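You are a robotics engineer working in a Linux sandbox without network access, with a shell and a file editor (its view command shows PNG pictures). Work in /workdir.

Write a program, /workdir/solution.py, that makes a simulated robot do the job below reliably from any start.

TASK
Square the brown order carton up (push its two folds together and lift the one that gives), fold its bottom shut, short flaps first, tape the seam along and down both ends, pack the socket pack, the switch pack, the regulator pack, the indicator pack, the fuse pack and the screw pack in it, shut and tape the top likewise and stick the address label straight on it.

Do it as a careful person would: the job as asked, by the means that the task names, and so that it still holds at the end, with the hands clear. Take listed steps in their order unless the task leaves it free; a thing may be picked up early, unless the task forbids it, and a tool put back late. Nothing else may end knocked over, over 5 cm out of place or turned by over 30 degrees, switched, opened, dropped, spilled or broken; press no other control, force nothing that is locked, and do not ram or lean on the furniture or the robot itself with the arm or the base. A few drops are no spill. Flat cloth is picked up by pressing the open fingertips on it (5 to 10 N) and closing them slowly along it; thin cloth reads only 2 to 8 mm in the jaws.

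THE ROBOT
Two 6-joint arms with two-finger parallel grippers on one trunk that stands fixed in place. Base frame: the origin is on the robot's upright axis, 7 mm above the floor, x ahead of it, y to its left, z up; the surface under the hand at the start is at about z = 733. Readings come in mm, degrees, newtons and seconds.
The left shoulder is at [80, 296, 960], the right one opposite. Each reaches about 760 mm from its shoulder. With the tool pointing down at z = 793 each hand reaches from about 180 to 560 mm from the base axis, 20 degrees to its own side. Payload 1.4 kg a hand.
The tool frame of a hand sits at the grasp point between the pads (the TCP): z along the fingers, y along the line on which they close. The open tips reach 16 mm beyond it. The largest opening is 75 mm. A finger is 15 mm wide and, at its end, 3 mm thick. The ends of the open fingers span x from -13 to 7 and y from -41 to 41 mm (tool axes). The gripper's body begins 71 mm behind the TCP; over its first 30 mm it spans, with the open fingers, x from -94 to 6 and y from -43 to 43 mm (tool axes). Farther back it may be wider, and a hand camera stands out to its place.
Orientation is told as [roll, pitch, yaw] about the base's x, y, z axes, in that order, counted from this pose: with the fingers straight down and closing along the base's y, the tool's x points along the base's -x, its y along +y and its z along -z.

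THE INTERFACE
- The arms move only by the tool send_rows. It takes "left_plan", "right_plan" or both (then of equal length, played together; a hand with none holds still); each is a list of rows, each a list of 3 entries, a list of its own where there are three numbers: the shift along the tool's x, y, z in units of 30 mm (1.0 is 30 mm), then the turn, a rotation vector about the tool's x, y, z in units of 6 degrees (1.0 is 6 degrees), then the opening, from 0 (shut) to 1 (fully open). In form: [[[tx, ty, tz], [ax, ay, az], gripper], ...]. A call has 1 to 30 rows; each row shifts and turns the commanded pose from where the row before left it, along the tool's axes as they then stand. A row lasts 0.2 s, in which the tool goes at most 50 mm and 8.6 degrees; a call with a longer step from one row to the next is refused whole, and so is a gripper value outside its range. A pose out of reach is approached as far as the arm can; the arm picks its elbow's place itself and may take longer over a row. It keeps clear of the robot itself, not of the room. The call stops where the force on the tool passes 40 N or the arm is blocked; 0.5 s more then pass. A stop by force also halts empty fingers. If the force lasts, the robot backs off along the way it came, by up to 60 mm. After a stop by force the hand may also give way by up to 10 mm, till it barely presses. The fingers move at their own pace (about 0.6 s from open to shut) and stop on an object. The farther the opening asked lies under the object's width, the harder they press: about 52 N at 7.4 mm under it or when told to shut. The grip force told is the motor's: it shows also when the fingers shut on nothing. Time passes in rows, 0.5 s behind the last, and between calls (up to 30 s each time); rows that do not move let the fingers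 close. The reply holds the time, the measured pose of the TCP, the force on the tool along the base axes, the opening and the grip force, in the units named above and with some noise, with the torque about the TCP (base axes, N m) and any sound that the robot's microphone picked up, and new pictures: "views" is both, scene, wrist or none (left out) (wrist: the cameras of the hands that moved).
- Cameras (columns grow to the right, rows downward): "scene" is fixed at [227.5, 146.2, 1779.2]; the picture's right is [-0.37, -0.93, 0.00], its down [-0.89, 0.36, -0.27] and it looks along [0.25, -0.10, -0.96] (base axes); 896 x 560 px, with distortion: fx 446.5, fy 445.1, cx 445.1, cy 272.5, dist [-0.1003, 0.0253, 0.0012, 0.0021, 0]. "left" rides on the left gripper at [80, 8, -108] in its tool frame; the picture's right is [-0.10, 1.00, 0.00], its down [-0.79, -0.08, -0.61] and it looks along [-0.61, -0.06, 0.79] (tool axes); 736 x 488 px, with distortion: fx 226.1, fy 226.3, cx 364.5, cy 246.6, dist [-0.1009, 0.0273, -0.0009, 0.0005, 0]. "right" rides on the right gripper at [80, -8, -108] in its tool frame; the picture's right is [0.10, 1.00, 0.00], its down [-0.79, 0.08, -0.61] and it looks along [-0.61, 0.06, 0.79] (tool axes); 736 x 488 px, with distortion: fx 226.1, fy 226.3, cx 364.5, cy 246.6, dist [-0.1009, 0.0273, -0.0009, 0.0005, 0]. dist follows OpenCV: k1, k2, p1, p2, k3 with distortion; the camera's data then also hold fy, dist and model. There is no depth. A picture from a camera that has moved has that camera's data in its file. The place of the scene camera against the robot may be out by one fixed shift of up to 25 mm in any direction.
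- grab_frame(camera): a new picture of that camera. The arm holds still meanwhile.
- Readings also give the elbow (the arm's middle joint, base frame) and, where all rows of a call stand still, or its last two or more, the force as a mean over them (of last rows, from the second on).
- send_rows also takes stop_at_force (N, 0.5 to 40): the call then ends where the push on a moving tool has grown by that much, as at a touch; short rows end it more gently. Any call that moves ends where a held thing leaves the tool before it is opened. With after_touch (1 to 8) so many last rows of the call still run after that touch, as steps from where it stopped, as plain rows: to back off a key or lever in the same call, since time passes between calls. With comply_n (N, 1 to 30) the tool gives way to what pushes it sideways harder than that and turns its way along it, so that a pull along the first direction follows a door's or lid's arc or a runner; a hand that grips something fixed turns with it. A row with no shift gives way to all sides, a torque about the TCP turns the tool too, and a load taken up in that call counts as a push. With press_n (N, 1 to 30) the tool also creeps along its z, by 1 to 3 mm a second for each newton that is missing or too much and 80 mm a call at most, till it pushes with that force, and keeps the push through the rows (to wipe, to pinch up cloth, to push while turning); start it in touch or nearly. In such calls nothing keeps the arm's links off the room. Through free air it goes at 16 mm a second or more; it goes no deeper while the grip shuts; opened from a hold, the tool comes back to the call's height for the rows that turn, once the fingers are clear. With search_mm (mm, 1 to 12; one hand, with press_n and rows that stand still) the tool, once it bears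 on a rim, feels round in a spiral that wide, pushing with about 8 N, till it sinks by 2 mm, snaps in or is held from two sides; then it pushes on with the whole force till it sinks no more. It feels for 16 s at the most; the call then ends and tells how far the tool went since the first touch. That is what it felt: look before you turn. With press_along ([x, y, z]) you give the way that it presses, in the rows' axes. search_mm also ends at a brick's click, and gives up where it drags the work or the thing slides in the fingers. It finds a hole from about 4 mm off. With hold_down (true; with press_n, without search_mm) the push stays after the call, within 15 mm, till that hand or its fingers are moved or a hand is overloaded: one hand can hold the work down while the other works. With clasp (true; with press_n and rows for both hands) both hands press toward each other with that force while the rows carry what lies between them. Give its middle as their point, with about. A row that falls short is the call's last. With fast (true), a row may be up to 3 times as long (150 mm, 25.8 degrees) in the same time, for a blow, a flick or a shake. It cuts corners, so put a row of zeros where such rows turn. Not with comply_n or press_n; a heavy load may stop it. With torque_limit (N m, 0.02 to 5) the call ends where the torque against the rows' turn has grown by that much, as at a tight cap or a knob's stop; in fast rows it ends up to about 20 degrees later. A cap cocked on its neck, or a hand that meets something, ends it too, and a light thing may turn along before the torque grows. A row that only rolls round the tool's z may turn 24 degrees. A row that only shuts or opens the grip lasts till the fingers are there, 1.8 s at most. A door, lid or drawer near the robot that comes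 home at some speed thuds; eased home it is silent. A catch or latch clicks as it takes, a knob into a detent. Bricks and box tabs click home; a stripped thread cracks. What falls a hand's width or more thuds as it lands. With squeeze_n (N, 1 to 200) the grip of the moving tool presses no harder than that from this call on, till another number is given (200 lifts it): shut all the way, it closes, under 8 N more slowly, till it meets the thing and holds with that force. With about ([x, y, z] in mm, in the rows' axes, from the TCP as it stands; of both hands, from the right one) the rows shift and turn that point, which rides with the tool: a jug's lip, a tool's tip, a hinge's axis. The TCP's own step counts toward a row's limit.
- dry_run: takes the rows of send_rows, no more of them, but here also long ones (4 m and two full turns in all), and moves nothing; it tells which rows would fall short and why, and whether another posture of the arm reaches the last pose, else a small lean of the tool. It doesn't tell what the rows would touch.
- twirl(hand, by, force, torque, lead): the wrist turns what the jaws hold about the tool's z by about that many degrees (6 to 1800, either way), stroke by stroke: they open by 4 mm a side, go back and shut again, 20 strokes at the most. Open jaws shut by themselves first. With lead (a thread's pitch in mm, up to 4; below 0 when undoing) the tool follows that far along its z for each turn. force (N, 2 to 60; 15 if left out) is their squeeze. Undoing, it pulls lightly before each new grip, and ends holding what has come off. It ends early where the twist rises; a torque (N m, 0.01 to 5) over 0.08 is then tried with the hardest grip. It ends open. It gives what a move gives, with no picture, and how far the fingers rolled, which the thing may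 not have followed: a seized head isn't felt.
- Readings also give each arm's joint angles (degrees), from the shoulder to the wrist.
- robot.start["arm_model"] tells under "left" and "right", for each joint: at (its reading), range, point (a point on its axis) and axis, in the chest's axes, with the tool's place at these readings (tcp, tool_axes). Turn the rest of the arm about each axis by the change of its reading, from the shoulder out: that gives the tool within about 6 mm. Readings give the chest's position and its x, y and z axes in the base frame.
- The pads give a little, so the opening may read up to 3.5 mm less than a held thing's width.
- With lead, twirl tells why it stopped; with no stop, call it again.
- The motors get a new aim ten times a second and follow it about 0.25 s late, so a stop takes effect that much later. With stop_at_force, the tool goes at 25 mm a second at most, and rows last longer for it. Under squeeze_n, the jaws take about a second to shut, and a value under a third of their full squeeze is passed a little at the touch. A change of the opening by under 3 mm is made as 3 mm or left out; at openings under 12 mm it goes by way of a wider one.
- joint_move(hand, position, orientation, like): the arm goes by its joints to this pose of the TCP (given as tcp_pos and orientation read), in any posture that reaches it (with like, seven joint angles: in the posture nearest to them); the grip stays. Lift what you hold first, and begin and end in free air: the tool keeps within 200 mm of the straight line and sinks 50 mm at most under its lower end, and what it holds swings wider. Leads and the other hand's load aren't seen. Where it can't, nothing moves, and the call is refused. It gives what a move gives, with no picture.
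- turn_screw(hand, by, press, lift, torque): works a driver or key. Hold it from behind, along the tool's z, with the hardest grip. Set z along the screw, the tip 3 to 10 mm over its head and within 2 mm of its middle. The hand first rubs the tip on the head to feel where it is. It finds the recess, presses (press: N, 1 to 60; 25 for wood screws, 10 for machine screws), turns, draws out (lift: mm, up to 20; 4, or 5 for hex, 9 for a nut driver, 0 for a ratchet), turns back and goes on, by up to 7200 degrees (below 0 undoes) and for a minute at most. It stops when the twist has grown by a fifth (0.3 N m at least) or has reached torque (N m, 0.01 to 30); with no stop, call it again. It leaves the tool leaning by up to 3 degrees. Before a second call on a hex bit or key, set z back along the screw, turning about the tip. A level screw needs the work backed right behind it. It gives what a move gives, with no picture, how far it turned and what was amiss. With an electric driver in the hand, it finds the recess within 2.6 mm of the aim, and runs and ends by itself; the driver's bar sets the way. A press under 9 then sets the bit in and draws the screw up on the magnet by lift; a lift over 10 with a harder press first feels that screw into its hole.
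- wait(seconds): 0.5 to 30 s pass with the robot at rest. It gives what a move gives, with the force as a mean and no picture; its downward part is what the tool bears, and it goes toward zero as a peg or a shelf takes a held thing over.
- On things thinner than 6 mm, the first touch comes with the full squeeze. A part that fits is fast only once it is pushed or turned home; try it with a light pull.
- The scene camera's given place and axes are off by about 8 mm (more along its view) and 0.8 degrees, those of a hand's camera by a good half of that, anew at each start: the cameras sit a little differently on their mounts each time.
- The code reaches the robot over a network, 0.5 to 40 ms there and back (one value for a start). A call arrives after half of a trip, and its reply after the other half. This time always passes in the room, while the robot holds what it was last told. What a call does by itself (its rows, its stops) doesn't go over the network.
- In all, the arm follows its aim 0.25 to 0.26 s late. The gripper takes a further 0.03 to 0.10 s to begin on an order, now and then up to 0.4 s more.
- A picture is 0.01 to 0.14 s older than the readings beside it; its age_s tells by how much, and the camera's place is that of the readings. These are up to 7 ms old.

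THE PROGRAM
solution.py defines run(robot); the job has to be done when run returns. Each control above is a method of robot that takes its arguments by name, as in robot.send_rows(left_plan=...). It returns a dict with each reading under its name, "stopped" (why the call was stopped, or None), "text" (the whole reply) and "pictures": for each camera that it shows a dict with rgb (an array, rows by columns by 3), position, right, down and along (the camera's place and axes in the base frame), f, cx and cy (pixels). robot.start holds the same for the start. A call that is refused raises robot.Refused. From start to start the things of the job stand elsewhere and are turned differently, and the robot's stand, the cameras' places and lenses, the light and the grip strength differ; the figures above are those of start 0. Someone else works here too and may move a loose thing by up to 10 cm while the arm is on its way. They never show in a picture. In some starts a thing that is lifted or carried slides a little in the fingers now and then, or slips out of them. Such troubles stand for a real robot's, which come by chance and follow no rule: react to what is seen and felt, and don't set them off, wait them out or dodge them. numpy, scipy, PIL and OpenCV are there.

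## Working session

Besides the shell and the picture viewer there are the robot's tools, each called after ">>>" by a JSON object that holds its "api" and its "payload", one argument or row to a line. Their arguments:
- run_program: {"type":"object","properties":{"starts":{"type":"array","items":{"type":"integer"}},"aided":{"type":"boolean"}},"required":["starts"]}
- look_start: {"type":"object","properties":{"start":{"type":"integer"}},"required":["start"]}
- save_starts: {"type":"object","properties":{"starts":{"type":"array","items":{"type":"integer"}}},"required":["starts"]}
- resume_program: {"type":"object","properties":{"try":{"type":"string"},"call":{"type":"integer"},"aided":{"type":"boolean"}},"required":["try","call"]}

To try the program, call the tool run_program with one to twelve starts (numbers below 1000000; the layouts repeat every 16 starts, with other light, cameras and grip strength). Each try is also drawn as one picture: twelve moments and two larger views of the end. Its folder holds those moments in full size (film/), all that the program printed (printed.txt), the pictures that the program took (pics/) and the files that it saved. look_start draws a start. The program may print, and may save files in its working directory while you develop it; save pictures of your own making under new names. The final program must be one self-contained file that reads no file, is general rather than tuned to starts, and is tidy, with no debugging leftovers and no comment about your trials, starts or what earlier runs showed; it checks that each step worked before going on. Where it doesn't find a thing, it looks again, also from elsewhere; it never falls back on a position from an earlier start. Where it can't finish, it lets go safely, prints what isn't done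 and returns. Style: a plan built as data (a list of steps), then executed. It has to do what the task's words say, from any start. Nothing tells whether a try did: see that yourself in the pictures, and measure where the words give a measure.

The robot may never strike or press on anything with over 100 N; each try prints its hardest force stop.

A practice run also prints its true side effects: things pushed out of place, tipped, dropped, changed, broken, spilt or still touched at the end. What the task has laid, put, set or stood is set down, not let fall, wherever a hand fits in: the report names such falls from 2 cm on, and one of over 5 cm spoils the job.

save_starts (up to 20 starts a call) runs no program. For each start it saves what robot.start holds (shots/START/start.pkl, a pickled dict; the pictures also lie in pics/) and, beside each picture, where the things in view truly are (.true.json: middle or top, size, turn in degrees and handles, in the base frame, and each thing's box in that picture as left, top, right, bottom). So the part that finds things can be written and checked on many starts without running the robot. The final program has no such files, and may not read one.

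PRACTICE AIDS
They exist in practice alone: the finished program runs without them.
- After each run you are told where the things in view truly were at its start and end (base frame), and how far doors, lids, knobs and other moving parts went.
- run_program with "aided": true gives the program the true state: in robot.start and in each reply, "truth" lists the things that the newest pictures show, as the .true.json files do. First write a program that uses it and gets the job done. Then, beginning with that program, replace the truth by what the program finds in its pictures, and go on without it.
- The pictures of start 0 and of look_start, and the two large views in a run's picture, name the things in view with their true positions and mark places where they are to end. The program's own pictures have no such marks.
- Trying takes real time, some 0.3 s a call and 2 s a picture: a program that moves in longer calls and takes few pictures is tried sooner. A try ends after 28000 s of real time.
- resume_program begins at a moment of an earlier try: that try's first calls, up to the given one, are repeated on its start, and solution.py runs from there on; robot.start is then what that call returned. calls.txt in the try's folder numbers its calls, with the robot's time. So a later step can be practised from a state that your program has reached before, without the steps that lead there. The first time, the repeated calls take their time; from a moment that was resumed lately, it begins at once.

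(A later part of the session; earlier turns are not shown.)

>>> {"api": "run_program", "payload": {
  "starts": [49,50,51,52,53,54,55,56,57,58,59,60],
  "aided": true
}}

```text
start 49: the program ran to its end; ended at 1543 s after 627 calls; force stops 0; side effects: none; picture: runs/085_start49/film.png
truly, at the start (base frame, mm): brown order carton middle [482.0, 87.0, 745.0], turned -107.0 degrees; socket pack middle [334.0, 183.0, 765.0], turned -130.0 degrees; brown order carton inside top [437.0, 101.0, 822.0], turned -107.0 degrees; switch pack middle [494.0, 296.0, 765.0], turned -165.0 degrees; regulator pack middle [672.0, 69.0, 764.0], turned 118.0 degrees; indicator pack middle [610.0, 266.0, 757.0], turned -176.0 degrees; fuse pack middle [698.0, 334.0, 759.0], turned 173.0 degrees; screw pack middle [688.0, -26.0, 758.0], turned -125.0 degrees; address label middle [605.0, -518.0, 818.0], turned -98.0 degrees; brown order carton right bottom flap middle [344.0, -64.0, 747.0], turned to -0.0 degrees (shut 90.0, open 0.0); brown order carton back bottom flap middle [350.0, -29.0, 754.0], turned to 0.0 degrees (shut 90.0, open 0.0); brown order carton back wall middle [438.0, -56.0, 754.0], turned to 178.0 degrees (shut 90.0, open 0.0); brown order carton front bottom flap middle [394.0, 114.0, 745.0], turned to 0.0 degrees (shut 90.0, open 0.0); brown order carton back top flap middle [525.0, -83.0, 754.0], turned to 0.0 degrees (shut 90.0, open 0.0); brown order carton left bottom flap middle [408.0, 146.0, 751.0], turned to 0.0 degrees (shut 90.0, open 0.0); brown order carton left wall middle [492.0, 121.0, 751.0], turned to 2.0 degrees (shut 90.0, open 0.0)
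truly, at the end (base frame, mm): brown order carton middle [510.0, 3.0, 798.0], turned -89.0 degrees; address label middle [463.0, -4.0, 853.0], turned 1.0 degrees; red tape gun middle [486.0, -356.0, 772.0], turned 2.0 degrees; brown order carton right top flap middle [433.0, -75.0, 846.0], turned to 91.6 degrees (shut 90.0, open 0.0); brown order carton right wall middle [435.0, -113.0, 798.0], turned to 87.4 degrees (shut 90.0, open 0.0); brown order carton left top flap middle [434.0, 73.0, 846.0], turned to 91.7 degrees (shut 90.0, open 0.0); brown order carton left wall middle [432.0, 111.0, 798.0], turned to 87.4 degrees (shut 90.0, open 0.0); label feeder middle [631.0, -522.0, 781.0], turned -98.0 degrees; brown order carton back top flap middle [395.0, -5.0, 851.0], turned to 90.2 degrees (shut 90.0, open 0.0); brown order carton front top flap middle [472.0, 3.0, 851.0], turned to 90.3 degrees (shut 90.0, open 0.0); brown order carton back wall middle [357.0, -5.0, 798.0], turned to 92.6 degrees (shut 90.0, open 0.0)
truly, parts that move: brown order carton right bottom flap turns from 90 (shut) to 0 (open) degrees: -0 at the start, -0 to 152.1 on the way, 89.7 at the end; brown order carton back bottom flap turns from 90 (shut) to 0 (open) degrees: 0 at the start, 0 to 90.4 on the way, 90 at the end; brown order carton back wall turns from 90 (shut) to 0 (open) degrees: 178 at the start, 45 to 178 on the way, 92.6 at the end; brown order carton front bottom flap turns from 90 (shut) to 0 (open) degrees: 0 at the start, 0 to 90.3 on the way, 90 at the end; brown order carton back top flap turns from 90 (shut) to 0 (open) degrees: 0 at the start, 0 to 90.4 on the way, 90.2 at the end; brown order carton left bottom flap turns from 90 (shut) to 0 (open) degrees: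 0 at the start, 0 to 149.7 on the way, 89.7 at the end; brown order carton left wall turns from 90 (shut) to 0 (open) degrees: 2 at the start, 2 to 135 on the way, 87.4 at the end; brown order carton right wall turns from 90 (shut) to 0 (open) degrees: 2 at the start, 2 to 91.4 on the way, 87.4 at the end

start 50: the program ran to its end; ended at 1511 s after 630 calls; force stops 1, the hardest at 40 N; side effects: none; picture: runs/085_start50/film.png
truly, at the start (base frame, mm): socket pack middle [487.0, 476.0, 772.0], turned 13.0 degrees; brown order carton inside top [378.0, 129.0, 828.0], turned -97.0 degrees; switch pack middle [324.0, 330.0, 772.0], turned -52.0 degrees; regulator pack middle [586.0, 477.0, 771.0], turned 158.0 degrees; indicator pack middle [660.0, 334.0, 764.0], turned 102.0 degrees; fuse pack middle [452.0, 341.0, 766.0], turned -84.0 degrees; screw pack middle [613.0, 162.0, 765.0], turned -1.0 degrees; address label middle [439.0, -387.0, 825.0], turned -97.0 degrees; brown order carton back bottom flap middle [316.0, -15.0, 761.0], turned to 0.0 degrees (shut 90.0, open 0.0); brown order carton left bottom flap middle [342.0, 168.0, 758.0], turned to 0.0 degrees (shut 90.0, open 0.0); brown order carton back wall middle [407.0, -26.0, 761.0], turned to 178.0 degrees (shut 90.0, open 0.0); brown order carton front bottom flap middle [334.0, 134.0, 752.0], turned to 0.0 degrees (shut 90.0, open 0.0); brown order carton left wall middle [429.0, 158.0, 758.0], turned to 2.0 degrees (shut 90.0, open 0.0); brown order carton back top flap middle [497.0, -37.0, 761.0], turned to 0.0 degrees (shut 90.0, open 0.0); brown order carton left top flap middle [515.0, 147.0, 758.0], turned to 0.0 degrees (shut 90.0, open 0.0); red tape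 gun middle [386.0, -230.0, 779.0], turned -7.0 degrees
truly, at the end (base frame, mm): brown order carton middle [509.0, 4.0, 805.0], turned -90.0 degrees; address label middle [484.0, -405.0, 1193.0], turned 84.0 degrees; label feeder middle [464.0, -390.0, 787.0], turned -97.0 degrees
truly, parts that move: brown order carton back bottom flap turns from 90 (shut) to 0 (open) degrees: 0 at the start, 0 to 90.4 on the way, 90 at the end; brown order carton left bottom flap turns from 90 (shut) to 0 (open) degrees: 0 at the start, 0 to 151.1 on the way, 89.7 at the end; brown order carton back wall turns from 90 (shut) to 0 (open) degrees: 178 at the start, 45 to 178 on the way, 92.6 at the end; brown order carton front bottom flap turns from 90 (shut) to 0 (open) degrees: 0 at the start, 0 to 90.4 on the way, 90 at the end; brown order carton left wall turns from 90 (shut) to 0 (open) degrees: 2 at the start, 2 to 135 on the way, 87.4 at the end; brown order carton back top flap turns from 90 (shut) to 0 (open) degrees: 0 at the start, 0 to 90.4 on the way, 90.3 at the end; brown order carton left top flap turns from 90 (shut) to 0 (open) degrees: 0 at the start, -1.5 to 150.4 on the way, 91.1 at the end; brown order carton front top flap turns from 90 (shut) to 0 (open) degrees: 0 at the start, 0 to 90.4 on the way, 90.1 at the end

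start 51: the program ran to its end; ended at 1457 s after 623 calls; force stops 0; side effects: none; picture: runs/085_start51/film.png
truly, at the start (base frame, mm): socket pack middle [319.0, 279.0, 762.0], turned 144.0 degrees; brown order carton inside top [369.0, 22.0, 818.0], turned -114.0 degrees; switch pack middle [273.0, 141.0, 762.0], turned 161.0 degrees; regulator pack middle [410.0, 268.0, 761.0], turned -109.0 degrees; indicator pack middle [453.0, 406.0, 754.0], turned -92.0 degrees; fuse pack middle [268.0, 378.0, 756.0], turned 94.0 degrees; screw pack middle [555.0, 176.0, 755.0], turned -34.0 degrees; address label middle [388.0, -479.0, 815.0], turned -94.0 degrees; brown order carton back bottom flap middle [268.0, -97.0, 751.0], turned to 0.0 degrees (shut 90.0, open 0.0); brown order carton front bottom flap middle [329.0, 40.0, 742.0], turned to 0.0 degrees (shut 90.0, open 0.0); brown order carton left bottom flap middle [346.0, 70.0, 748.0], turned to 0.0 degrees (shut 90.0, open 0.0); brown order carton back wall middle [351.0, -134.0, 751.0], turned to 178.0 degrees (shut 90.0, open 0.0); brown order carton left wall middle [426.0, 35.0, 748.0], turned to 2.0 degrees (shut 90.0, open 0.0); brown order carton back top flap middle [435.0, -171.0, 751.0], turned to 0.0 degrees (shut 90.0, open 0.0); brown order carton front top flap middle [496.0, -34.0, 742.0], turned to 0.0 degrees (shut 90.0, open 0.0); brown order carton left top flap middle [506.0, 0.0, 748.0], turned to 0.0 degrees (shut 90.0, open 0.0)
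truly, at the end (base frame, mm): brown order carton middle [484.0, -3.0, 795.0], turned -93.0 degrees; address label middle [431.0, 1.0, 850.0], turned -3.0 degrees; label feeder middle [414.0, -481.0, 777.0], turned -94.0 degrees; red tape gun middle [496.0, -339.0, 769.0], turned -1.0 degrees; brown order carton right top flap middle [403.0, -74.0, 844.0], turned to 89.9 degrees (shut 90.0, open 0.0); brown order carton left top flap middle [411.0, 74.0, 843.0], turned to 91.7 degrees (shut 90.0, open 0.0); brown order carton right wall middle [401.0, -112.0, 795.0], turned to 89.5 degrees (shut 90.0, open 0.0); brown order carton left wall middle [413.0, 112.0, 795.0], turned to 89.5 degrees (shut 90.0, open 0.0); brown order carton front top flap middle [446.0, -1.0, 848.0], turned to 90.2 degrees (shut 90.0, open 0.0); brown order carton back top flap middle [369.0, 1.0, 848.0], turned to 90.2 degrees (shut 90.0, open 0.0); brown order carton back wall middle [330.0, 3.0, 795.0], turned to 90.5 degrees (shut 90.0, open 0.0)
truly, parts that move: brown order carton back bottom flap turns from 90 (shut) to 0 (open) degrees: 0 at the start, 0 to 90.4 on the way, 90 at the end; brown order carton front bottom flap turns from 90 (shut) to 0 (open) degrees: 0 at the start, 0 to 90.4 on the way, 90 at the end; brown order carton left bottom flap turns from 90 (shut) to 0 (open) degrees: 0 at the start, 0 to 153.9 on the way, 89.7 at the end; brown order carton back wall turns from 90 (shut) to 0 (open) degrees: 178 at the start, 45 to 178 on the way, 90.5 at the end; brown order carton left wall turns from 90 (shut) to 0 (open) degrees: 2 at the start, 2 to 135 on the way, 89.5 at the end; brown order carton back top flap turns from 90 (shut) to 0 (open) degrees: 0 at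 the start, 0 to 90.4 on the way, 90.2 at the end; brown order carton front top flap turns from 90 (shut) to 0 (open) degrees: 0 at the start, 0 to 90.4 on the way, 90.2 at the end; brown order carton left top flap turns from 90 (shut) to 0 (open) degrees: 0 at the start, -1.5 to 151.7 on the way, 91.7 at the end

start 52: the program ran to its end; ended at 1419 s after 593 calls; force stops 0; side effects: none; picture: runs/085_start52/film.png
truly, at the start (base frame, mm): socket pack middle [414.0, 599.0, 770.0], turned -114.0 degrees; brown order carton inside top [517.0, 253.0, 827.0], turned -163.0 degrees; switch pack middle [410.0, 461.0, 770.0], turned -144.0 degrees; regulator pack middle [407.0, 361.0, 769.0], turned -30.0 degrees; indicator pack middle [584.0, 444.0, 762.0], turned -123.0 degrees; fuse pack middle [288.0, 394.0, 764.0], turned 74.0 degrees; screw pack middle [615.0, 565.0, 763.0], turned 155.0 degrees; address label middle [543.0, -353.0, 823.0], turned -100.0 degrees; brown order carton right top flap middle [378.0, 71.0, 753.0], turned to -0.0 degrees (shut 90.0, open 0.0); brown order carton back top flap middle [412.0, 78.0, 759.0], turned to 0.0 degrees (shut 90.0, open 0.0); brown order carton right wall middle [353.0, 155.0, 753.0], turned to 2.0 degrees (shut 90.0, open 0.0); brown order carton back wall middle [386.0, 165.0, 759.0], turned to 178.0 degrees (shut 90.0, open 0.0); brown order carton back bottom flap middle [360.0, 253.0, 759.0], turned to 0.0 degrees (shut 90.0, open 0.0); brown order carton right bottom flap middle [328.0, 239.0, 753.0], turned to -0.0 degrees (shut 90.0, open 0.0); brown order carton front bottom flap middle [504.0, 295.0, 750.0], turned to 0.0 degrees (shut 90.0, open 0.0); brown order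 carton left bottom flap middle [539.0, 302.0, 756.0], turned to 0.0 degrees (shut 90.0, open 0.0)
truly, at the end (base frame, mm): brown order carton middle [488.0, 70.0, 803.0], turned -96.0 degrees; address label middle [438.0, 75.0, 858.0], turned -6.0 degrees; brown order carton left top flap middle [419.0, 151.0, 851.0], turned to 91.5 degrees (shut 90.0, open 0.0); brown order carton left wall middle [423.0, 189.0, 803.0], turned to 89.8 degrees (shut 90.0, open 0.0); label feeder middle [569.0, -358.0, 786.0], turned -100.0 degrees; brown order carton back top flap middle [373.0, 81.0, 856.0], turned to 90.2 degrees (shut 90.0, open 0.0); brown order carton front top flap middle [450.0, 74.0, 856.0], turned to 90.3 degrees (shut 90.0, open 0.0); brown order carton back wall middle [335.0, 85.0, 803.0], turned to 90.2 degrees (shut 90.0, open 0.0); red tape gun middle [519.0, -146.0, 777.0], turned 4.0 degrees; brown order carton right top flap middle [404.0, 4.0, 852.0], turned to 90.0 degrees (shut 90.0, open 0.0); brown order carton right wall middle [400.0, -34.0, 803.0], turned to 89.8 degrees (shut 90.0, open 0.0)
truly, parts that move: brown order carton right top flap turns from 90 (shut) to 0 (open) degrees: -0 at the start, -0 to 133.5 on the way, 90 at the end; brown order carton back top flap turns from 90 (shut) to 0 (open) degrees: 0 at the start, 0 to 90.4 on the way, 90.2 at the end; brown order carton right wall turns from 90 (shut) to 0 (open) degrees: 2 at the start, 2 to 90.9 on the way, 89.8 at the end; brown order carton back wall turns from 90 (shut) to 0 (open) degrees: 178 at the start, 45 to 178 on the way, 90.2 at the end; brown order carton back bottom flap turns from 90 (shut) to 0 (open) degrees: 0 at the start, 0 to 90.4 on the way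, 90.1 at the end; brown order carton right bottom flap turns from 90 (shut) to 0 (open) degrees: -0 at the start, -0 to 150.8 on the way, 89.7 at the end; brown order carton front bottom flap turns from 90 (shut) to 0 (open) degrees: 0 at the start, 0 to 90.3 on the way, 90.1 at the end; brown order carton left bottom flap turns from 90 (shut) to 0 (open) degrees: 0 at the start, 0 to 149.6 on the way, 89.7 at the end

start 53: the program ran to its end; ended at 1394 s after 584 calls; force stops 0; side effects: none; picture: runs/085_start53/film.png
truly, at the start (base frame, mm): brown order carton middle [426.0, 162.0, 750.0], turned -88.0 degrees; socket pack middle [473.0, 557.0, 770.0], turned 34.0 degrees; brown order carton inside top [379.0, 161.0, 826.0], turned -88.0 degrees; switch pack middle [337.0, 404.0, 770.0], turned -160.0 degrees; regulator pack middle [625.0, 460.0, 769.0], turned 81.0 degrees; indicator pack middle [448.0, 366.0, 762.0], turned -151.0 degrees; fuse pack middle [607.0, 355.0, 764.0], turned 84.0 degrees; screw pack middle [641.0, 280.0, 763.0], turned 57.0 degrees; address label middle [515.0, -336.0, 823.0], turned -105.0 degrees; brown order carton back bottom flap middle [339.0, 10.0, 759.0], turned to 0.0 degrees (shut 90.0, open 0.0); brown order carton left bottom flap middle [338.0, 195.0, 756.0], turned to 0.0 degrees (shut 90.0, open 0.0); brown order carton front bottom flap middle [335.0, 160.0, 750.0], turned to 0.0 degrees (shut 90.0, open 0.0); brown order carton back wall middle [430.0, 13.0, 759.0], turned to 178.0 degrees (shut 90.0, open 0.0); brown order carton left wall middle [425.0, 198.0, 756.0], turned to 2.0 degrees (shut 90.0, open 0.0); brown order carton left top flap middle [513.0, 200.0, 756.0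], turned to 0.0 degrees (shut 90.0, open 0.0); brown order carton back top flap middle [522.0, 15.0, 759.0], turned to 0.0 degrees (shut 90.0, open 0.0)
truly, at the end (base frame, mm): brown order carton middle [484.0, 46.0, 803.0], turned -93.0 degrees; address label middle [433.0, 47.0, 858.0], turned -4.0 degrees; brown order carton left top flap middle [413.0, 120.0, 852.0], turned to 89.9 degrees (shut 90.0, open 0.0); brown order carton left wall middle [413.0, 159.0, 803.0], turned to 87.4 degrees (shut 90.0, open 0.0); label feeder middle [540.0, -343.0, 785.0], turned -105.0 degrees; brown order carton front top flap middle [445.0, 48.0, 856.0], turned to 90.2 degrees (shut 90.0, open 0.0); brown order carton back top flap middle [368.0, 46.0, 856.0], turned to 90.2 degrees (shut 90.0, open 0.0); brown order carton back wall middle [330.0, 48.0, 803.0], turned to 92.6 degrees (shut 90.0, open 0.0); brown order carton right wall middle [400.0, -65.0, 803.0], turned to 87.4 degrees (shut 90.0, open 0.0); brown order carton right top flap middle [401.0, -27.0, 851.0], turned to 92.2 degrees (shut 90.0, open 0.0); red tape gun middle [592.0, -126.0, 777.0], turned 15.0 degrees
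truly, parts that move: brown order carton back bottom flap turns from 90 (shut) to 0 (open) degrees: 0 at the start, 0 to 90.4 on the way, 90 at the end; brown order carton left bottom flap turns from 90 (shut) to 0 (open) degrees: 0 at the start, 0 to 153.3 on the way, 89.7 at the end; brown order carton front bottom flap turns from 90 (shut) to 0 (open) degrees: 0 at the start, 0 to 90.4 on the way, 90 at the end; brown order carton back wall turns from 90 (shut) to 0 (open) degrees: 178 at the start, 45 to 178 on the way, 92.6 at the end; brown order carton left wall turns from 90 (shut) to 0 (open) degrees: 2 at the start, 2 to 135 on the way, 87.4 at the end; brown order carton left top flap turns from 90 (shut) to 0 (open) degrees: 0 at the start, -1.5 to 147.4 on the way, 89.9 at the end; brown order carton back top flap turns from 90 (shut) to 0 (open) degrees: 0 at the start, 0 to 90.4 on the way, 90.2 at the end; brown order carton front top flap turns from 90 (shut) to 0 (open) degrees: 0 at the start, 0 to 90.4 on the way, 90.2 at the end

start 54: the program ran to its end; ended at 1447 s after 595 calls; force stops 0; side effects: none; picture: runs/085_start54/film.png
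truly, at the start (base frame, mm): brown order carton middle [427.0, 55.0, 744.0], turned -86.0 degrees; socket pack middle [499.0, 358.0, 765.0], turned -110.0 degrees; brown order carton inside top [380.0, 51.0, 821.0], turned -86.0 degrees; switch pack middle [389.0, 435.0, 765.0], turned -139.0 degrees; regulator pack middle [399.0, 272.0, 764.0], turned 33.0 degrees; indicator pack middle [494.0, 244.0, 757.0], turned -35.0 degrees; fuse pack middle [601.0, 265.0, 759.0], turned 12.0 degrees; screw pack middle [277.0, 410.0, 758.0], turned -1.0 degrees; address label middle [443.0, -443.0, 818.0], turned -88.0 degrees; brown order carton front bottom flap middle [336.0, 48.0, 744.0], turned to 0.0 degrees (shut 90.0, open 0.0); brown order carton left bottom flap middle [338.0, 84.0, 751.0], turned to 0.0 degrees (shut 90.0, open 0.0); brown order carton back bottom flap middle [346.0, -101.0, 753.0], turned to 0.0 degrees (shut 90.0, open 0.0); brown order carton left wall middle [425.0, 90.0, 751.0], turned to 2.0 degrees (shut 90.0, open 0.0); brown order carton back wall middle [437.0, -95.0, 753.0], turned to 178.0 degrees (shut 90.0, open 0.0); brown order carton left top flap middle [512.0, 96.0, 751.0], turned to 0.0 degrees (shut 90.0, open 0.0); brown order carton front top flap middle [518.0, 61.0, 744.0], turned to 0.0 degrees (shut 90.0, open 0.0)
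truly, at the end (base frame, mm): brown order carton middle [486.0, 0.0, 797.0], turned -94.0 degrees; address label middle [436.0, 6.0, 852.0], turned -4.0 degrees; label feeder middle [469.0, -442.0, 780.0], turned -88.0 degrees; red tape gun middle [423.0, -273.0, 772.0], turned 5.0 degrees; brown order carton left top flap middle [416.0, 76.0, 846.0], turned to 91.0 degrees (shut 90.0, open 0.0); brown order carton left wall middle [418.0, 115.0, 798.0], turned to 87.4 degrees (shut 90.0, open 0.0); brown order carton right top flap middle [402.0, -70.0, 846.0], turned to 91.7 degrees (shut 90.0, open 0.0); brown order carton right wall middle [401.0, -108.0, 798.0], turned to 87.4 degrees (shut 90.0, open 0.0); brown order carton back top flap middle [371.0, 3.0, 851.0], turned to 90.2 degrees (shut 90.0, open 0.0); brown order carton front top flap middle [448.0, 3.0, 850.0], turned to 90.3 degrees (shut 90.0, open 0.0); brown order carton back wall middle [332.0, 6.0, 798.0], turned to 92.6 degrees (shut 90.0, open 0.0)
truly, parts that move: brown order carton front bottom flap turns from 90 (shut) to 0 (open) degrees: 0 at the start, 0 to 90.4 on the way, 90 at the end; brown order carton left bottom flap turns from 90 (shut) to 0 (open) degrees: 0 at the start, 0 to 151.6 on the way, 89.7 at the end; brown order carton back bottom flap turns from 90 (shut) to 0 (open) degrees: 0 at the start, 0 to 90.4 on the way, 90 at the end; brown order carton left wall turns from 90 (shut) to 0 (open) degrees: 2 at the start, 2 to 135 on the way, 87.4 at the end; brown order carton back wall turns from 90 (shut) to 0 (open) degrees: 178 at the start, 45 to 178 on the way, 92.6 at the end; brown order carton left top flap turns from 90 (shut) to 0 (open) degrees: 0 at the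 start, -1.5 to 150.3 on the way, 91 at the end; brown order carton front top flap turns from 90 (shut) to 0 (open) degrees: 0 at the start, -0.4 to 90.4 on the way, 90.3 at the end; brown order carton right bottom flap turns from 90 (shut) to 0 (open) degrees: -0 at the start, -0 to 151.4 on the way, 89.7 at the end

start 55: the program ran to its end; ended at 1386 s after 556 calls; force stops 0; side effects: none; picture: runs/085_start55/film.png
truly, at the start (base frame, mm): brown order carton middle [314.0, 146.0, 734.0], turned -55.0 degrees; socket pack middle [158.0, 512.0, 754.0], turned -73.0 degrees; brown order carton inside top [276.0, 119.0, 811.0], turned -55.0 degrees; switch pack middle [406.0, 405.0, 754.0], turned -135.0 degrees; regulator pack middle [310.0, 585.0, 753.0], turned 178.0 degrees; indicator pack middle [225.0, 329.0, 746.0], turned -134.0 degrees; fuse pack middle [532.0, 191.0, 748.0], turned 92.0 degrees; screw pack middle [502.0, 482.0, 747.0], turned 4.0 degrees; address label middle [589.0, -313.0, 808.0], turned -112.0 degrees; brown order carton back bottom flap middle [327.0, -29.0, 743.0], turned to 0.0 degrees (shut 90.0, open 0.0); brown order carton front bottom flap middle [240.0, 93.0, 734.0], turned to 0.0 degrees (shut 90.0, open 0.0); brown order carton back wall middle [401.0, 24.0, 743.0], turned to 178.0 degrees (shut 90.0, open 0.0); brown order carton left bottom flap middle [222.0, 124.0, 741.0], turned to 0.0 degrees (shut 90.0, open 0.0); brown order carton left wall middle [294.0, 175.0, 741.0], turned to 2.0 degrees (shut 90.0, open 0.0); brown order carton back top flap middle [475.0, 77.0, 743.0], turned to 0.0 degrees (shut 90.0, open 0.0); brown order carton front top flap middle [389.0, 199.0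, 734.0], turned to 0.0 degrees (shut 90.0, open 0.0)
truly, at the end (base frame, mm): brown order carton middle [487.0, 111.0, 787.0], turned -98.0 degrees; address label middle [436.0, 121.0, 842.0], turned -7.0 degrees; brown order carton left top flap middle [423.0, 191.0, 836.0], turned to 90.7 degrees (shut 90.0, open 0.0); brown order carton left wall middle [426.0, 229.0, 787.0], turned to 87.4 degrees (shut 90.0, open 0.0); brown order carton back top flap middle [372.0, 121.0, 840.0], turned to 90.2 degrees (shut 90.0, open 0.0); brown order carton front top flap middle [450.0, 116.0, 840.0], turned to 90.3 degrees (shut 90.0, open 0.0); brown order carton back wall middle [334.0, 126.0, 787.0], turned to 92.6 degrees (shut 90.0, open 0.0); label feeder middle [613.0, -323.0, 770.0], turned -112.0 degrees; brown order carton right top flap middle [399.0, 46.0, 836.0], turned to 91.1 degrees (shut 90.0, open 0.0); red tape gun middle [491.0, -114.0, 761.0], turned 6.0 degrees; carton leaflet middle [727.0, 180.0, 865.0], turned -82.0 degrees; brown order carton right wall middle [395.0, 8.0, 787.0], turned to 87.4 degrees (shut 90.0, open 0.0)
truly, parts that move: brown order carton back bottom flap turns from 90 (shut) to 0 (open) degrees: 0 at the start, 0 to 90.4 on the way, 90 at the end; brown order carton front bottom flap turns from 90 (shut) to 0 (open) degrees: 0 at the start, 0 to 90.4 on the way, 90 at the end; brown order carton back wall turns from 90 (shut) to 0 (open) degrees: 178 at the start, 45 to 178 on the way, 92.6 at the end; brown order carton left bottom flap turns from 90 (shut) to 0 (open) degrees: 0 at the start, 0 to 150.4 on the way, 89.7 at the end; brown order carton left wall turns from 90 (shut) to 0 (open) degrees: 2 at the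 start, 2 to 135 on the way, 87.4 at the end; brown order carton back top flap turns from 90 (shut) to 0 (open) degrees: 0 at the start, 0 to 90.3 on the way, 90.2 at the end; brown order carton front top flap turns from 90 (shut) to 0 (open) degrees: 0 at the start, 0 to 90.4 on the way, 90.3 at the end; brown order carton left top flap turns from 90 (shut) to 0 (open) degrees: 0 at the start, -1.5 to 149.5 on the way, 90.7 at the end

start 56: the program ran to its end; ended at 1371 s after 557 calls; force stops 0; side effects: none; picture: runs/085_start56/film.png
truly, at the start (base frame, mm): brown order carton middle [393.0, 168.0, 751.0], turned -67.0 degrees; socket pack middle [450.0, 486.0, 771.0], turned -56.0 degrees; brown order carton inside top [349.0, 149.0, 827.0], turned -67.0 degrees; switch pack middle [317.0, 369.0, 771.0], turned -98.0 degrees; regulator pack middle [627.0, 375.0, 770.0], turned -23.0 degrees; indicator pack middle [718.0, 209.0, 763.0], turned 36.0 degrees; fuse pack middle [604.0, 243.0, 765.0], turned -67.0 degrees; screw pack middle [532.0, 324.0, 764.0], turned 2.0 degrees; address label middle [369.0, -438.0, 824.0], turned -90.0 degrees; brown order carton back bottom flap middle [368.0, -6.0, 760.0], turned to 0.0 degrees (shut 90.0, open 0.0); brown order carton front bottom flap middle [309.0, 132.0, 751.0], turned to 0.0 degrees (shut 90.0, open 0.0); brown order carton back wall middle [452.0, 30.0, 760.0], turned to 178.0 degrees (shut 90.0, open 0.0); brown order carton left bottom flap middle [298.0, 165.0, 757.0], turned to 0.0 degrees (shut 90.0, open 0.0); brown order carton left wall middle [379.0, 200.0, 757.0], turned to 2.0 degrees (shut 90.0, open 0.0); brown order carton left top flap middle [459.0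, 235.0, 757.0], turned to 0.0 degrees (shut 90.0, open 0.0); brown order carton back top flap middle [536.0, 67.0, 760.0], turned to 0.0 degrees (shut 90.0, open 0.0)
truly, at the end (base frame, mm): brown order carton middle [509.0, 5.0, 804.0], turned -91.0 degrees; indicator pack middle [395.0, -55.0, 770.0], turned -2.0 degrees; address label middle [459.0, 5.0, 859.0], turned 1.0 degrees; label feeder middle [395.0, -439.0, 786.0], turned -90.0 degrees; red tape gun middle [418.0, -267.0, 778.0], turned -11.0 degrees; brown order carton left top flap middle [435.0, 76.0, 852.0], turned to 92.1 degrees (shut 90.0, open 0.0); brown order carton left wall middle [434.0, 114.0, 804.0], turned to 87.4 degrees (shut 90.0, open 0.0); brown order carton right top flap middle [430.0, -71.0, 852.0], turned to 91.7 degrees (shut 90.0, open 0.0); brown order carton right wall middle [431.0, -109.0, 804.0], turned to 87.4 degrees (shut 90.0, open 0.0); brown order carton back top flap middle [394.0, 0.0, 857.0], turned to 90.2 degrees (shut 90.0, open 0.0); brown order carton front top flap middle [471.0, 5.0, 857.0], turned to 90.3 degrees (shut 90.0, open 0.0); brown order carton back wall middle [356.0, 0.0, 804.0], turned to 92.6 degrees (shut 90.0, open 0.0)
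truly, parts that move: brown order carton back bottom flap turns from 90 (shut) to 0 (open) degrees: 0 at the start, 0 to 90.4 on the way, 90 at the end; brown order carton front bottom flap turns from 90 (shut) to 0 (open) degrees: 0 at the start, 0 to 90.4 on the way, 90 at the end; brown order carton back wall turns from 90 (shut) to 0 (open) degrees: 178 at the start, 45 to 178 on the way, 92.6 at the end; brown order carton left bottom flap turns from 90 (shut) to 0 (open) degrees: 0 at the start, 0 to 151.9 on the way, 89.7 at the end; brown order carton left wall turns from 90 (shut) to 0 (open) degrees: 2 at the start, 2 to 135 on the way, 87.4 at the end; brown order carton left top flap turns from 90 (shut) to 0 (open) degrees: 0 at the start, -1.5 to 152.1 on the way, 92.1 at the end; brown order carton back top flap turns from 90 (shut) to 0 (open) degrees: 0 at the start, 0 to 90.4 on the way, 90.2 at the end; brown order carton front top flap turns from 90 (shut) to 0 (open) degrees: 0 at the start, 0 to 90.4 on the way, 90.3 at the end

start 57: the program ran to its end; ended at 1434 s after 583 calls; force stops 0; side effects: none; picture: runs/085_start57/film.png
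truly, at the start (base frame, mm): brown order carton middle [393.0, 2.0, 735.0], turned -93.0 degrees; socket pack middle [305.0, 208.0, 755.0], turned -88.0 degrees; brown order carton inside top [346.0, 5.0, 811.0], turned -93.0 degrees; switch pack middle [317.0, 401.0, 755.0], turned 124.0 degrees; regulator pack middle [598.0, 79.0, 754.0], turned 57.0 degrees; indicator pack middle [489.0, 281.0, 747.0], turned 145.0 degrees; fuse pack middle [420.0, 174.0, 749.0], turned -61.0 degrees; screw pack middle [608.0, 161.0, 748.0], turned -24.0 degrees; address label middle [439.0, -506.0, 808.0], turned -93.0 degrees; brown order carton back bottom flap middle [293.0, -142.0, 744.0], turned to 0.0 degrees (shut 90.0, open 0.0); brown order carton back wall middle [384.0, -147.0, 744.0], turned to 178.0 degrees (shut 90.0, open 0.0); brown order carton front bottom flap middle [302.0, 7.0, 735.0], turned to 0.0 degrees (shut 90.0, open 0.0); brown order carton left bottom flap middle [308.0, 42.0, 741.0], turned to 0.0 degrees (shut 90.0, open 0.0); brown order carton left wall middle [395.0, 37.0, 741.0], turned to 2.0 degrees (shut 90.0, open 0.0); brown order carton back top flap middle [476.0, -153.0, 744.0], turned to 0.0 degrees (shut 90.0, open 0.0); brown order carton front top flap middle [484.0, -3.0, 735.0], turned to 0.0 degrees (shut 90.0, open 0.0)
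truly, at the end (base frame, mm): brown order carton middle [485.0, 4.0, 788.0], turned -95.0 degrees; address label middle [434.0, 6.0, 843.0], turned -5.0 degrees; red tape gun middle [374.0, -354.0, 762.0], turned -3.0 degrees; label feeder middle [464.0, -508.0, 770.0], turned -93.0 degrees; brown order carton left top flap middle [416.0, 81.0, 836.0], turned to 91.3 degrees (shut 90.0, open 0.0); brown order carton left wall middle [417.0, 119.0, 788.0], turned to 87.4 degrees (shut 90.0, open 0.0); brown order carton right top flap middle [401.0, -66.0, 835.0], turned to 93.3 degrees (shut 90.0, open 0.0); brown order carton right wall middle [399.0, -104.0, 788.0], turned to 87.4 degrees (shut 90.0, open 0.0); brown order carton back top flap middle [370.0, 7.0, 841.0], turned to 90.2 degrees (shut 90.0, open 0.0); brown order carton front top flap middle [447.0, 7.0, 841.0], turned to 90.2 degrees (shut 90.0, open 0.0); brown order carton back wall middle [331.0, 10.0, 788.0], turned to 92.6 degrees (shut 90.0, open 0.0)
truly, parts that move: brown order carton back bottom flap turns from 90 (shut) to 0 (open) degrees: 0 at the start, 0 to 90.4 on the way, 90 at the end; brown order carton back wall turns from 90 (shut) to 0 (open) degrees: 178 at the start, 45 to 178 on the way, 92.6 at the end; brown order carton front bottom flap turns from 90 (shut) to 0 (open) degrees: 0 at the start, 0 to 90.4 on the way, 90 at the end; brown order carton left bottom flap turns from 90 (shut) to 0 (open) degrees: 0 at the start, 0 to 151.9 on the way, 89.7 at the end; brown order carton left wall turns from 90 (shut) to 0 (open) degrees: 2 at the start, 2 to 135 on the way, 87.4 at the end; brown order carton back top flap turns from 90 (shut) to 0 (open) degrees: 0 at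 the start, 0 to 90.4 on the way, 90.2 at the end; brown order carton front top flap turns from 90 (shut) to 0 (open) degrees: 0 at the start, 0 to 90.4 on the way, 90.2 at the end; brown order carton left top flap turns from 90 (shut) to 0 (open) degrees: 0 at the start, -1.5 to 150.7 on the way, 91.3 at the end

start 58: the program ran to its end; ended at 1358 s after 558 calls; force stops 0; side effects: none; picture: runs/085_start58/film.png
truly, at the start (base frame, mm): brown order carton middle [489.0, 69.0, 736.0], turned -88.0 degrees; socket pack middle [602.0, 272.0, 756.0], turned 158.0 degrees; brown order carton inside top [442.0, 67.0, 813.0], turned -88.0 degrees; switch pack middle [410.0, 289.0, 756.0], turned -162.0 degrees; regulator pack middle [705.0, 265.0, 755.0], turned -99.0 degrees; indicator pack middle [496.0, 355.0, 748.0], turned 168.0 degrees; fuse pack middle [696.0, 123.0, 750.0], turned -18.0 degrees; screw pack middle [704.0, 338.0, 749.0], turned 59.0 degrees; address label middle [525.0, -463.0, 810.0], turned -125.0 degrees; brown order carton back bottom flap middle [404.0, -84.0, 745.0], turned to 0.0 degrees (shut 90.0, open 0.0); brown order carton front bottom flap middle [397.0, 65.0, 736.0], turned to 0.0 degrees (shut 90.0, open 0.0); brown order carton right bottom flap middle [409.0, -119.0, 739.0], turned to -0.0 degrees (shut 90.0, open 0.0); brown order carton left bottom flap middle [400.0, 101.0, 743.0], turned to 0.0 degrees (shut 90.0, open 0.0); brown order carton back wall middle [495.0, -81.0, 745.0], turned to 178.0 degrees (shut 90.0, open 0.0); brown order carton left wall middle [487.0, 104.0, 743.0], turned to 2.0 degrees (shut 90.0, open 0.0); brown order carton right wall middle [496.0, -116.0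, 739.0], turned to 2.0 degrees (shut 90.0, open 0.0)
truly, at the end (base frame, mm): brown order carton middle [485.0, -2.0, 789.0], turned -95.0 degrees; address label middle [432.0, -2.0, 844.0], turned -4.0 degrees; label feeder middle [547.0, -478.0, 772.0], turned -125.0 degrees; brown order carton left top flap middle [415.0, 75.0, 838.0], turned to 90.7 degrees (shut 90.0, open 0.0); brown order carton left wall middle [417.0, 113.0, 789.0], turned to 87.4 degrees (shut 90.0, open 0.0); brown order carton right top flap middle [400.0, -72.0, 836.0], turned to 93.4 degrees (shut 90.0, open 0.0); brown order carton right wall middle [399.0, -110.0, 789.0], turned to 87.4 degrees (shut 90.0, open 0.0); red tape gun middle [589.0, -282.0, 763.0], turned 4.0 degrees; brown order carton back top flap middle [369.0, 1.0, 842.0], turned to 90.3 degrees (shut 90.0, open 0.0); brown order carton front top flap middle [447.0, 1.0, 842.0], turned to 90.3 degrees (shut 90.0, open 0.0)
truly, parts that move: brown order carton back bottom flap turns from 90 (shut) to 0 (open) degrees: 0 at the start, 0 to 90.4 on the way, 90 at the end; brown order carton front bottom flap turns from 90 (shut) to 0 (open) degrees: 0 at the start, 0 to 90.4 on the way, 90 at the end; brown order carton right bottom flap turns from 90 (shut) to 0 (open) degrees: -0 at the start, -0 to 152.7 on the way, 89.7 at the end; brown order carton left bottom flap turns from 90 (shut) to 0 (open) degrees: 0 at the start, 0 to 151.8 on the way, 89.7 at the end; brown order carton back wall turns from 90 (shut) to 0 (open) degrees: 178 at the start, 45 to 178 on the way, 92.6 at the end; brown order carton left wall turns from 90 (shut) to 0 (open) degrees: 2 at the start, 2 to 135 on the way, 87.4 at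 the end; brown order carton right wall turns from 90 (shut) to 0 (open) degrees: 2 at the start, 2 to 135 on the way, 87.4 at the end; brown order carton left top flap turns from 90 (shut) to 0 (open) degrees: 0 at the start, -1.5 to 149.8 on the way, 90.7 at the end

start 59: the program ran to its end; ended at 1061 s after 471 calls; force stops 0; side effects: do carton left top is still touched; do carton right top is still touched; picture: runs/085_start59/film.png
truly, at the start (base frame, mm): brown order carton middle [533.0, 242.0, 749.0], turned -89.0 degrees; socket pack middle [505.0, 566.0, 769.0], turned -94.0 degrees; brown order carton inside top [486.0, 242.0, 826.0], turned -89.0 degrees; switch pack middle [381.0, 609.0, 769.0], turned 8.0 degrees; regulator pack middle [670.0, 584.0, 768.0], turned 17.0 degrees; indicator pack middle [366.0, 398.0, 761.0], turned -156.0 degrees; fuse pack middle [399.0, 498.0, 763.0], turned 171.0 degrees; screw pack middle [717.0, 488.0, 762.0], turned -83.0 degrees; address label middle [726.0, -303.0, 823.0], turned -110.0 degrees; brown order carton left bottom flap middle [445.0, 277.0, 756.0], turned to 0.0 degrees (shut 90.0, open 0.0); brown order carton back bottom flap middle [443.0, 91.0, 758.0], turned to 0.0 degrees (shut 90.0, open 0.0); brown order carton right bottom flap middle [447.0, 56.0, 752.0], turned to -0.0 degrees (shut 90.0, open 0.0); brown order carton front bottom flap middle [442.0, 241.0, 749.0], turned to 0.0 degrees (shut 90.0, open 0.0); brown order carton left wall middle [533.0, 277.0, 756.0], turned to 2.0 degrees (shut 90.0, open 0.0); brown order carton right wall middle [535.0, 57.0, 752.0], turned to 2.0 degrees (shut 90.0, open 0.0); brown order carton back wall middle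 [534.0, 92.0, 758.0], turned to 178.0 degrees (shut 90.0, open 0.0)
truly, at the end (base frame, mm): brown order carton middle [534.0, 13.0, 802.0], turned -92.0 degrees; switch pack middle [500.0, -15.0, 776.0], turned -92.0 degrees; indicator pack middle [423.0, -42.0, 768.0], turned 179.0 degrees; fuse pack middle [499.0, 21.0, 813.0], turned 90.0 degrees; screw pack middle [433.0, 26.0, 809.0], turned 177.0 degrees; address label middle [726.0, -303.0, 823.0], turned -110.0 degrees; brown order carton right top flap middle [453.0, -79.0, 819.0], turned to 148.3 degrees (shut 90.0, open 0.0); brown order carton left top flap middle [462.0, 88.0, 839.0], turned to 108.6 degrees (shut 90.0, open 0.0); brown order carton right wall middle [453.0, -99.0, 802.0], turned to 87.4 degrees (shut 90.0, open 0.0); brown order carton right bottom flap middle [453.0, -61.0, 753.0], turned to 89.7 degrees (shut 90.0, open 0.0); brown order carton left wall middle [462.0, 125.0, 802.0], turned to 87.4 degrees (shut 90.0, open 0.0); brown order carton front top flap middle [534.0, 13.0, 894.0], turned to 0.4 degrees (shut 90.0, open 0.0); brown order carton left bottom flap middle [462.0, 86.0, 753.0], turned to 89.7 degrees (shut 90.0, open 0.0); brown order carton back wall middle [381.0, 13.0, 802.0], turned to 92.6 degrees (shut 90.0, open 0.0); brown order carton back top flap middle [381.0, 13.0, 894.0], turned to 0.5 degrees (shut 90.0, open 0.0); red tape gun middle [446.0, -366.0, 776.0], turned -70.0 degrees
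truly, parts that move: brown order carton left bottom flap turns from 90 (shut) to 0 (open) degrees: 0 at the start, 0 to 151.8 on the way, 89.7 at the end; brown order carton back bottom flap turns from 90 (shut) to 0 (open) degrees: 0 at the start, 0 to 90.4 on the way, 90.2 at the end; brown order carton right bottom flap turns from 90 (shut) to 0 (open) degrees: -0 at the start, -0 to 150.1 on the way, 89.7 at the end; brown order carton front bottom flap turns from 90 (shut) to 0 (open) degrees: 0 at the start, 0 to 90.4 on the way, 90 at the end; brown order carton left wall turns from 90 (shut) to 0 (open) degrees: 2 at the start, 2 to 135 on the way, 87.4 at the end; brown order carton right wall turns from 90 (shut) to 0 (open) degrees: 2 at the start, 2 to 135 on the way, 87.4 at the end; brown order carton back wall turns from 90 (shut) to 0 (open) degrees: 178 at the start, 45 to 178 on the way, 92.6 at the end; brown order carton left top flap turns from 90 (shut) to 0 (open) degrees: 0 at the start, -1.5 to 108.6 on the way, 108.6 at the end

start 60: the program ran to its end; ended at 1382 s after 552 calls; force stops 0; side effects: none; picture: runs/085_start60/film.png
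truly, at the start (base frame, mm): brown order carton middle [356.0, 48.0, 746.0], turned -82.0 degrees; socket pack middle [352.0, 236.0, 766.0], turned 82.0 degrees; brown order carton inside top [310.0, 42.0, 823.0], turned -82.0 degrees; switch pack middle [344.0, 477.0, 766.0], turned -52.0 degrees; regulator pack middle [481.0, 269.0, 765.0], turned -144.0 degrees; indicator pack middle [505.0, 408.0, 758.0], turned 131.0 degrees; fuse pack middle [632.0, 131.0, 760.0], turned -121.0 degrees; screw pack middle [595.0, 283.0, 759.0], turned 53.0 degrees; address label middle [628.0, -434.0, 819.0], turned -87.0 degrees; brown order carton back bottom flap middle [286.0, -113.0, 755.0], turned to 0.0 degrees (shut 90.0, open 0.0); brown order carton front bottom flap middle [266.0, 35.0, 746.0], turned to 0.0 degrees (shut 90.0, open 0.0); brown order carton back wall middle [377.0, -100.0, 755.0], turned to 178.0 degrees (shut 90.0, open 0.0); brown order carton left bottom flap middle [265.0, 71.0, 753.0], turned to 0.0 degrees (shut 90.0, open 0.0); brown order carton left wall middle [352.0, 83.0, 753.0], turned to 2.0 degrees (shut 90.0, open 0.0); brown order carton back top flap middle [467.0, -88.0, 755.0], turned to 0.0 degrees (shut 90.0, open 0.0); brown order carton front top flap middle [447.0, 61.0, 746.0], turned to 0.0 degrees (shut 90.0, open 0.0)
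truly, at the end (base frame, mm): brown order carton middle [509.0, 8.0, 799.0], turned -89.0 degrees; address label middle [461.0, 0.0, 854.0], turned 2.0 degrees; red tape gun middle [495.0, -248.0, 773.0], turned -3.0 degrees; brown order carton left top flap middle [432.0, 77.0, 848.0], turned to 90.6 degrees (shut 90.0, open 0.0); brown order carton right top flap middle [432.0, -71.0, 848.0], turned to 91.2 degrees (shut 90.0, open 0.0); brown order carton left wall middle [430.0, 115.0, 799.0], turned to 87.4 degrees (shut 90.0, open 0.0); brown order carton right wall middle [435.0, -109.0, 799.0], turned to 87.4 degrees (shut 90.0, open 0.0); label feeder middle [654.0, -433.0, 782.0], turned -87.0 degrees; brown order carton back top flap middle [394.0, -1.0, 852.0], turned to 90.2 degrees (shut 90.0, open 0.0); brown order carton front top flap middle [471.0, 7.0, 852.0], turned to 90.3 degrees (shut 90.0, open 0.0); brown order carton back wall middle [356.0, -2.0, 799.0], turned to 92.6 degrees (shut 90.0, open 0.0)
truly, parts that move: brown order carton back bottom flap turns from 90 (shut) to 0 (open) degrees: 0 at the start, 0 to 90.3 on the way, 90 at the end; brown order carton front bottom flap turns from 90 (shut) to 0 (open) degrees: 0 at the start, 0 to 90.3 on the way, 90 at the end; brown order carton back wall turns from 90 (shut) to 0 (open) degrees: 178 at the start, 45 to 178 on the way, 92.6 at the end; brown order carton left bottom flap turns from 90 (shut) to 0 (open) degrees: 0 at the start, 0 to 150.1 on the way, 89.7 at the end; brown order carton left wall turns from 90 (shut) to 0 (open) degrees: 2 at the start, 2 to 135 on the way, 87.4 at the end; brown order carton back top flap turns from 90 (shut) to 0 (open) degrees: 0 at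 the start, 0 to 90.4 on the way, 90.2 at the end; brown order carton front top flap turns from 90 (shut) to 0 (open) degrees: 0 at the start, 0 to 90.4 on the way, 90.3 at the end; brown order carton left top flap turns from 90 (shut) to 0 (open) degrees: 0 at the start, -1.5 to 149.7 on the way, 90.6 at the end
```

```bash
cd /workdir && cat my/sum.sh && cat my/dn.sh && ls runs | tail -30
```

```text
#!/bin/bash
# short summary of the last batch
P=${P:-$(ls /workdir/runs | tail -1 | cut -d_ -f1)}
for D in /workdir/runs/${P}_start${S:-*}; do echo "--- $(basename $D)"; awk '$2=="=="&&$3!="end"{s=$3;next} /   |  (slot|stage|park|gauge|draw|!route)/&&!/tape [0-9]|label at/{next} {print s": "$0}' $D/out.txt | cut -c1-${W:-130} | head -${N:-14}; grep -A30 Traceback $D/printed.txt | tail -4; done
#!/bin/bash
for d in /workdir/runs/$1; do echo -n "${d##*start}: "; awk '$2=="=="{s=$3} s>=15&&s<=20&&(/   down/||/inside/)' $d/trace.txt | sed -E 's/^[0-9]+ +//; s/held err.*//; s/down//; s/inside//' | tr '\n' ' ' | tr -s ' '; echo; done
083_start22
083_start26
083_start29
083_start30
083_start34
083_start41
083_start42
083_start43
083_start45
083_start46
083_start47
083_start48
084_start0
084_start13
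084_start2
084_start3
084_start7
084_start9
085_start49
085_start50
085_start51
085_start52
085_start53
085_start54
085_start55
085_start56
085_start57
085_start58
085_start59
085_start60
```

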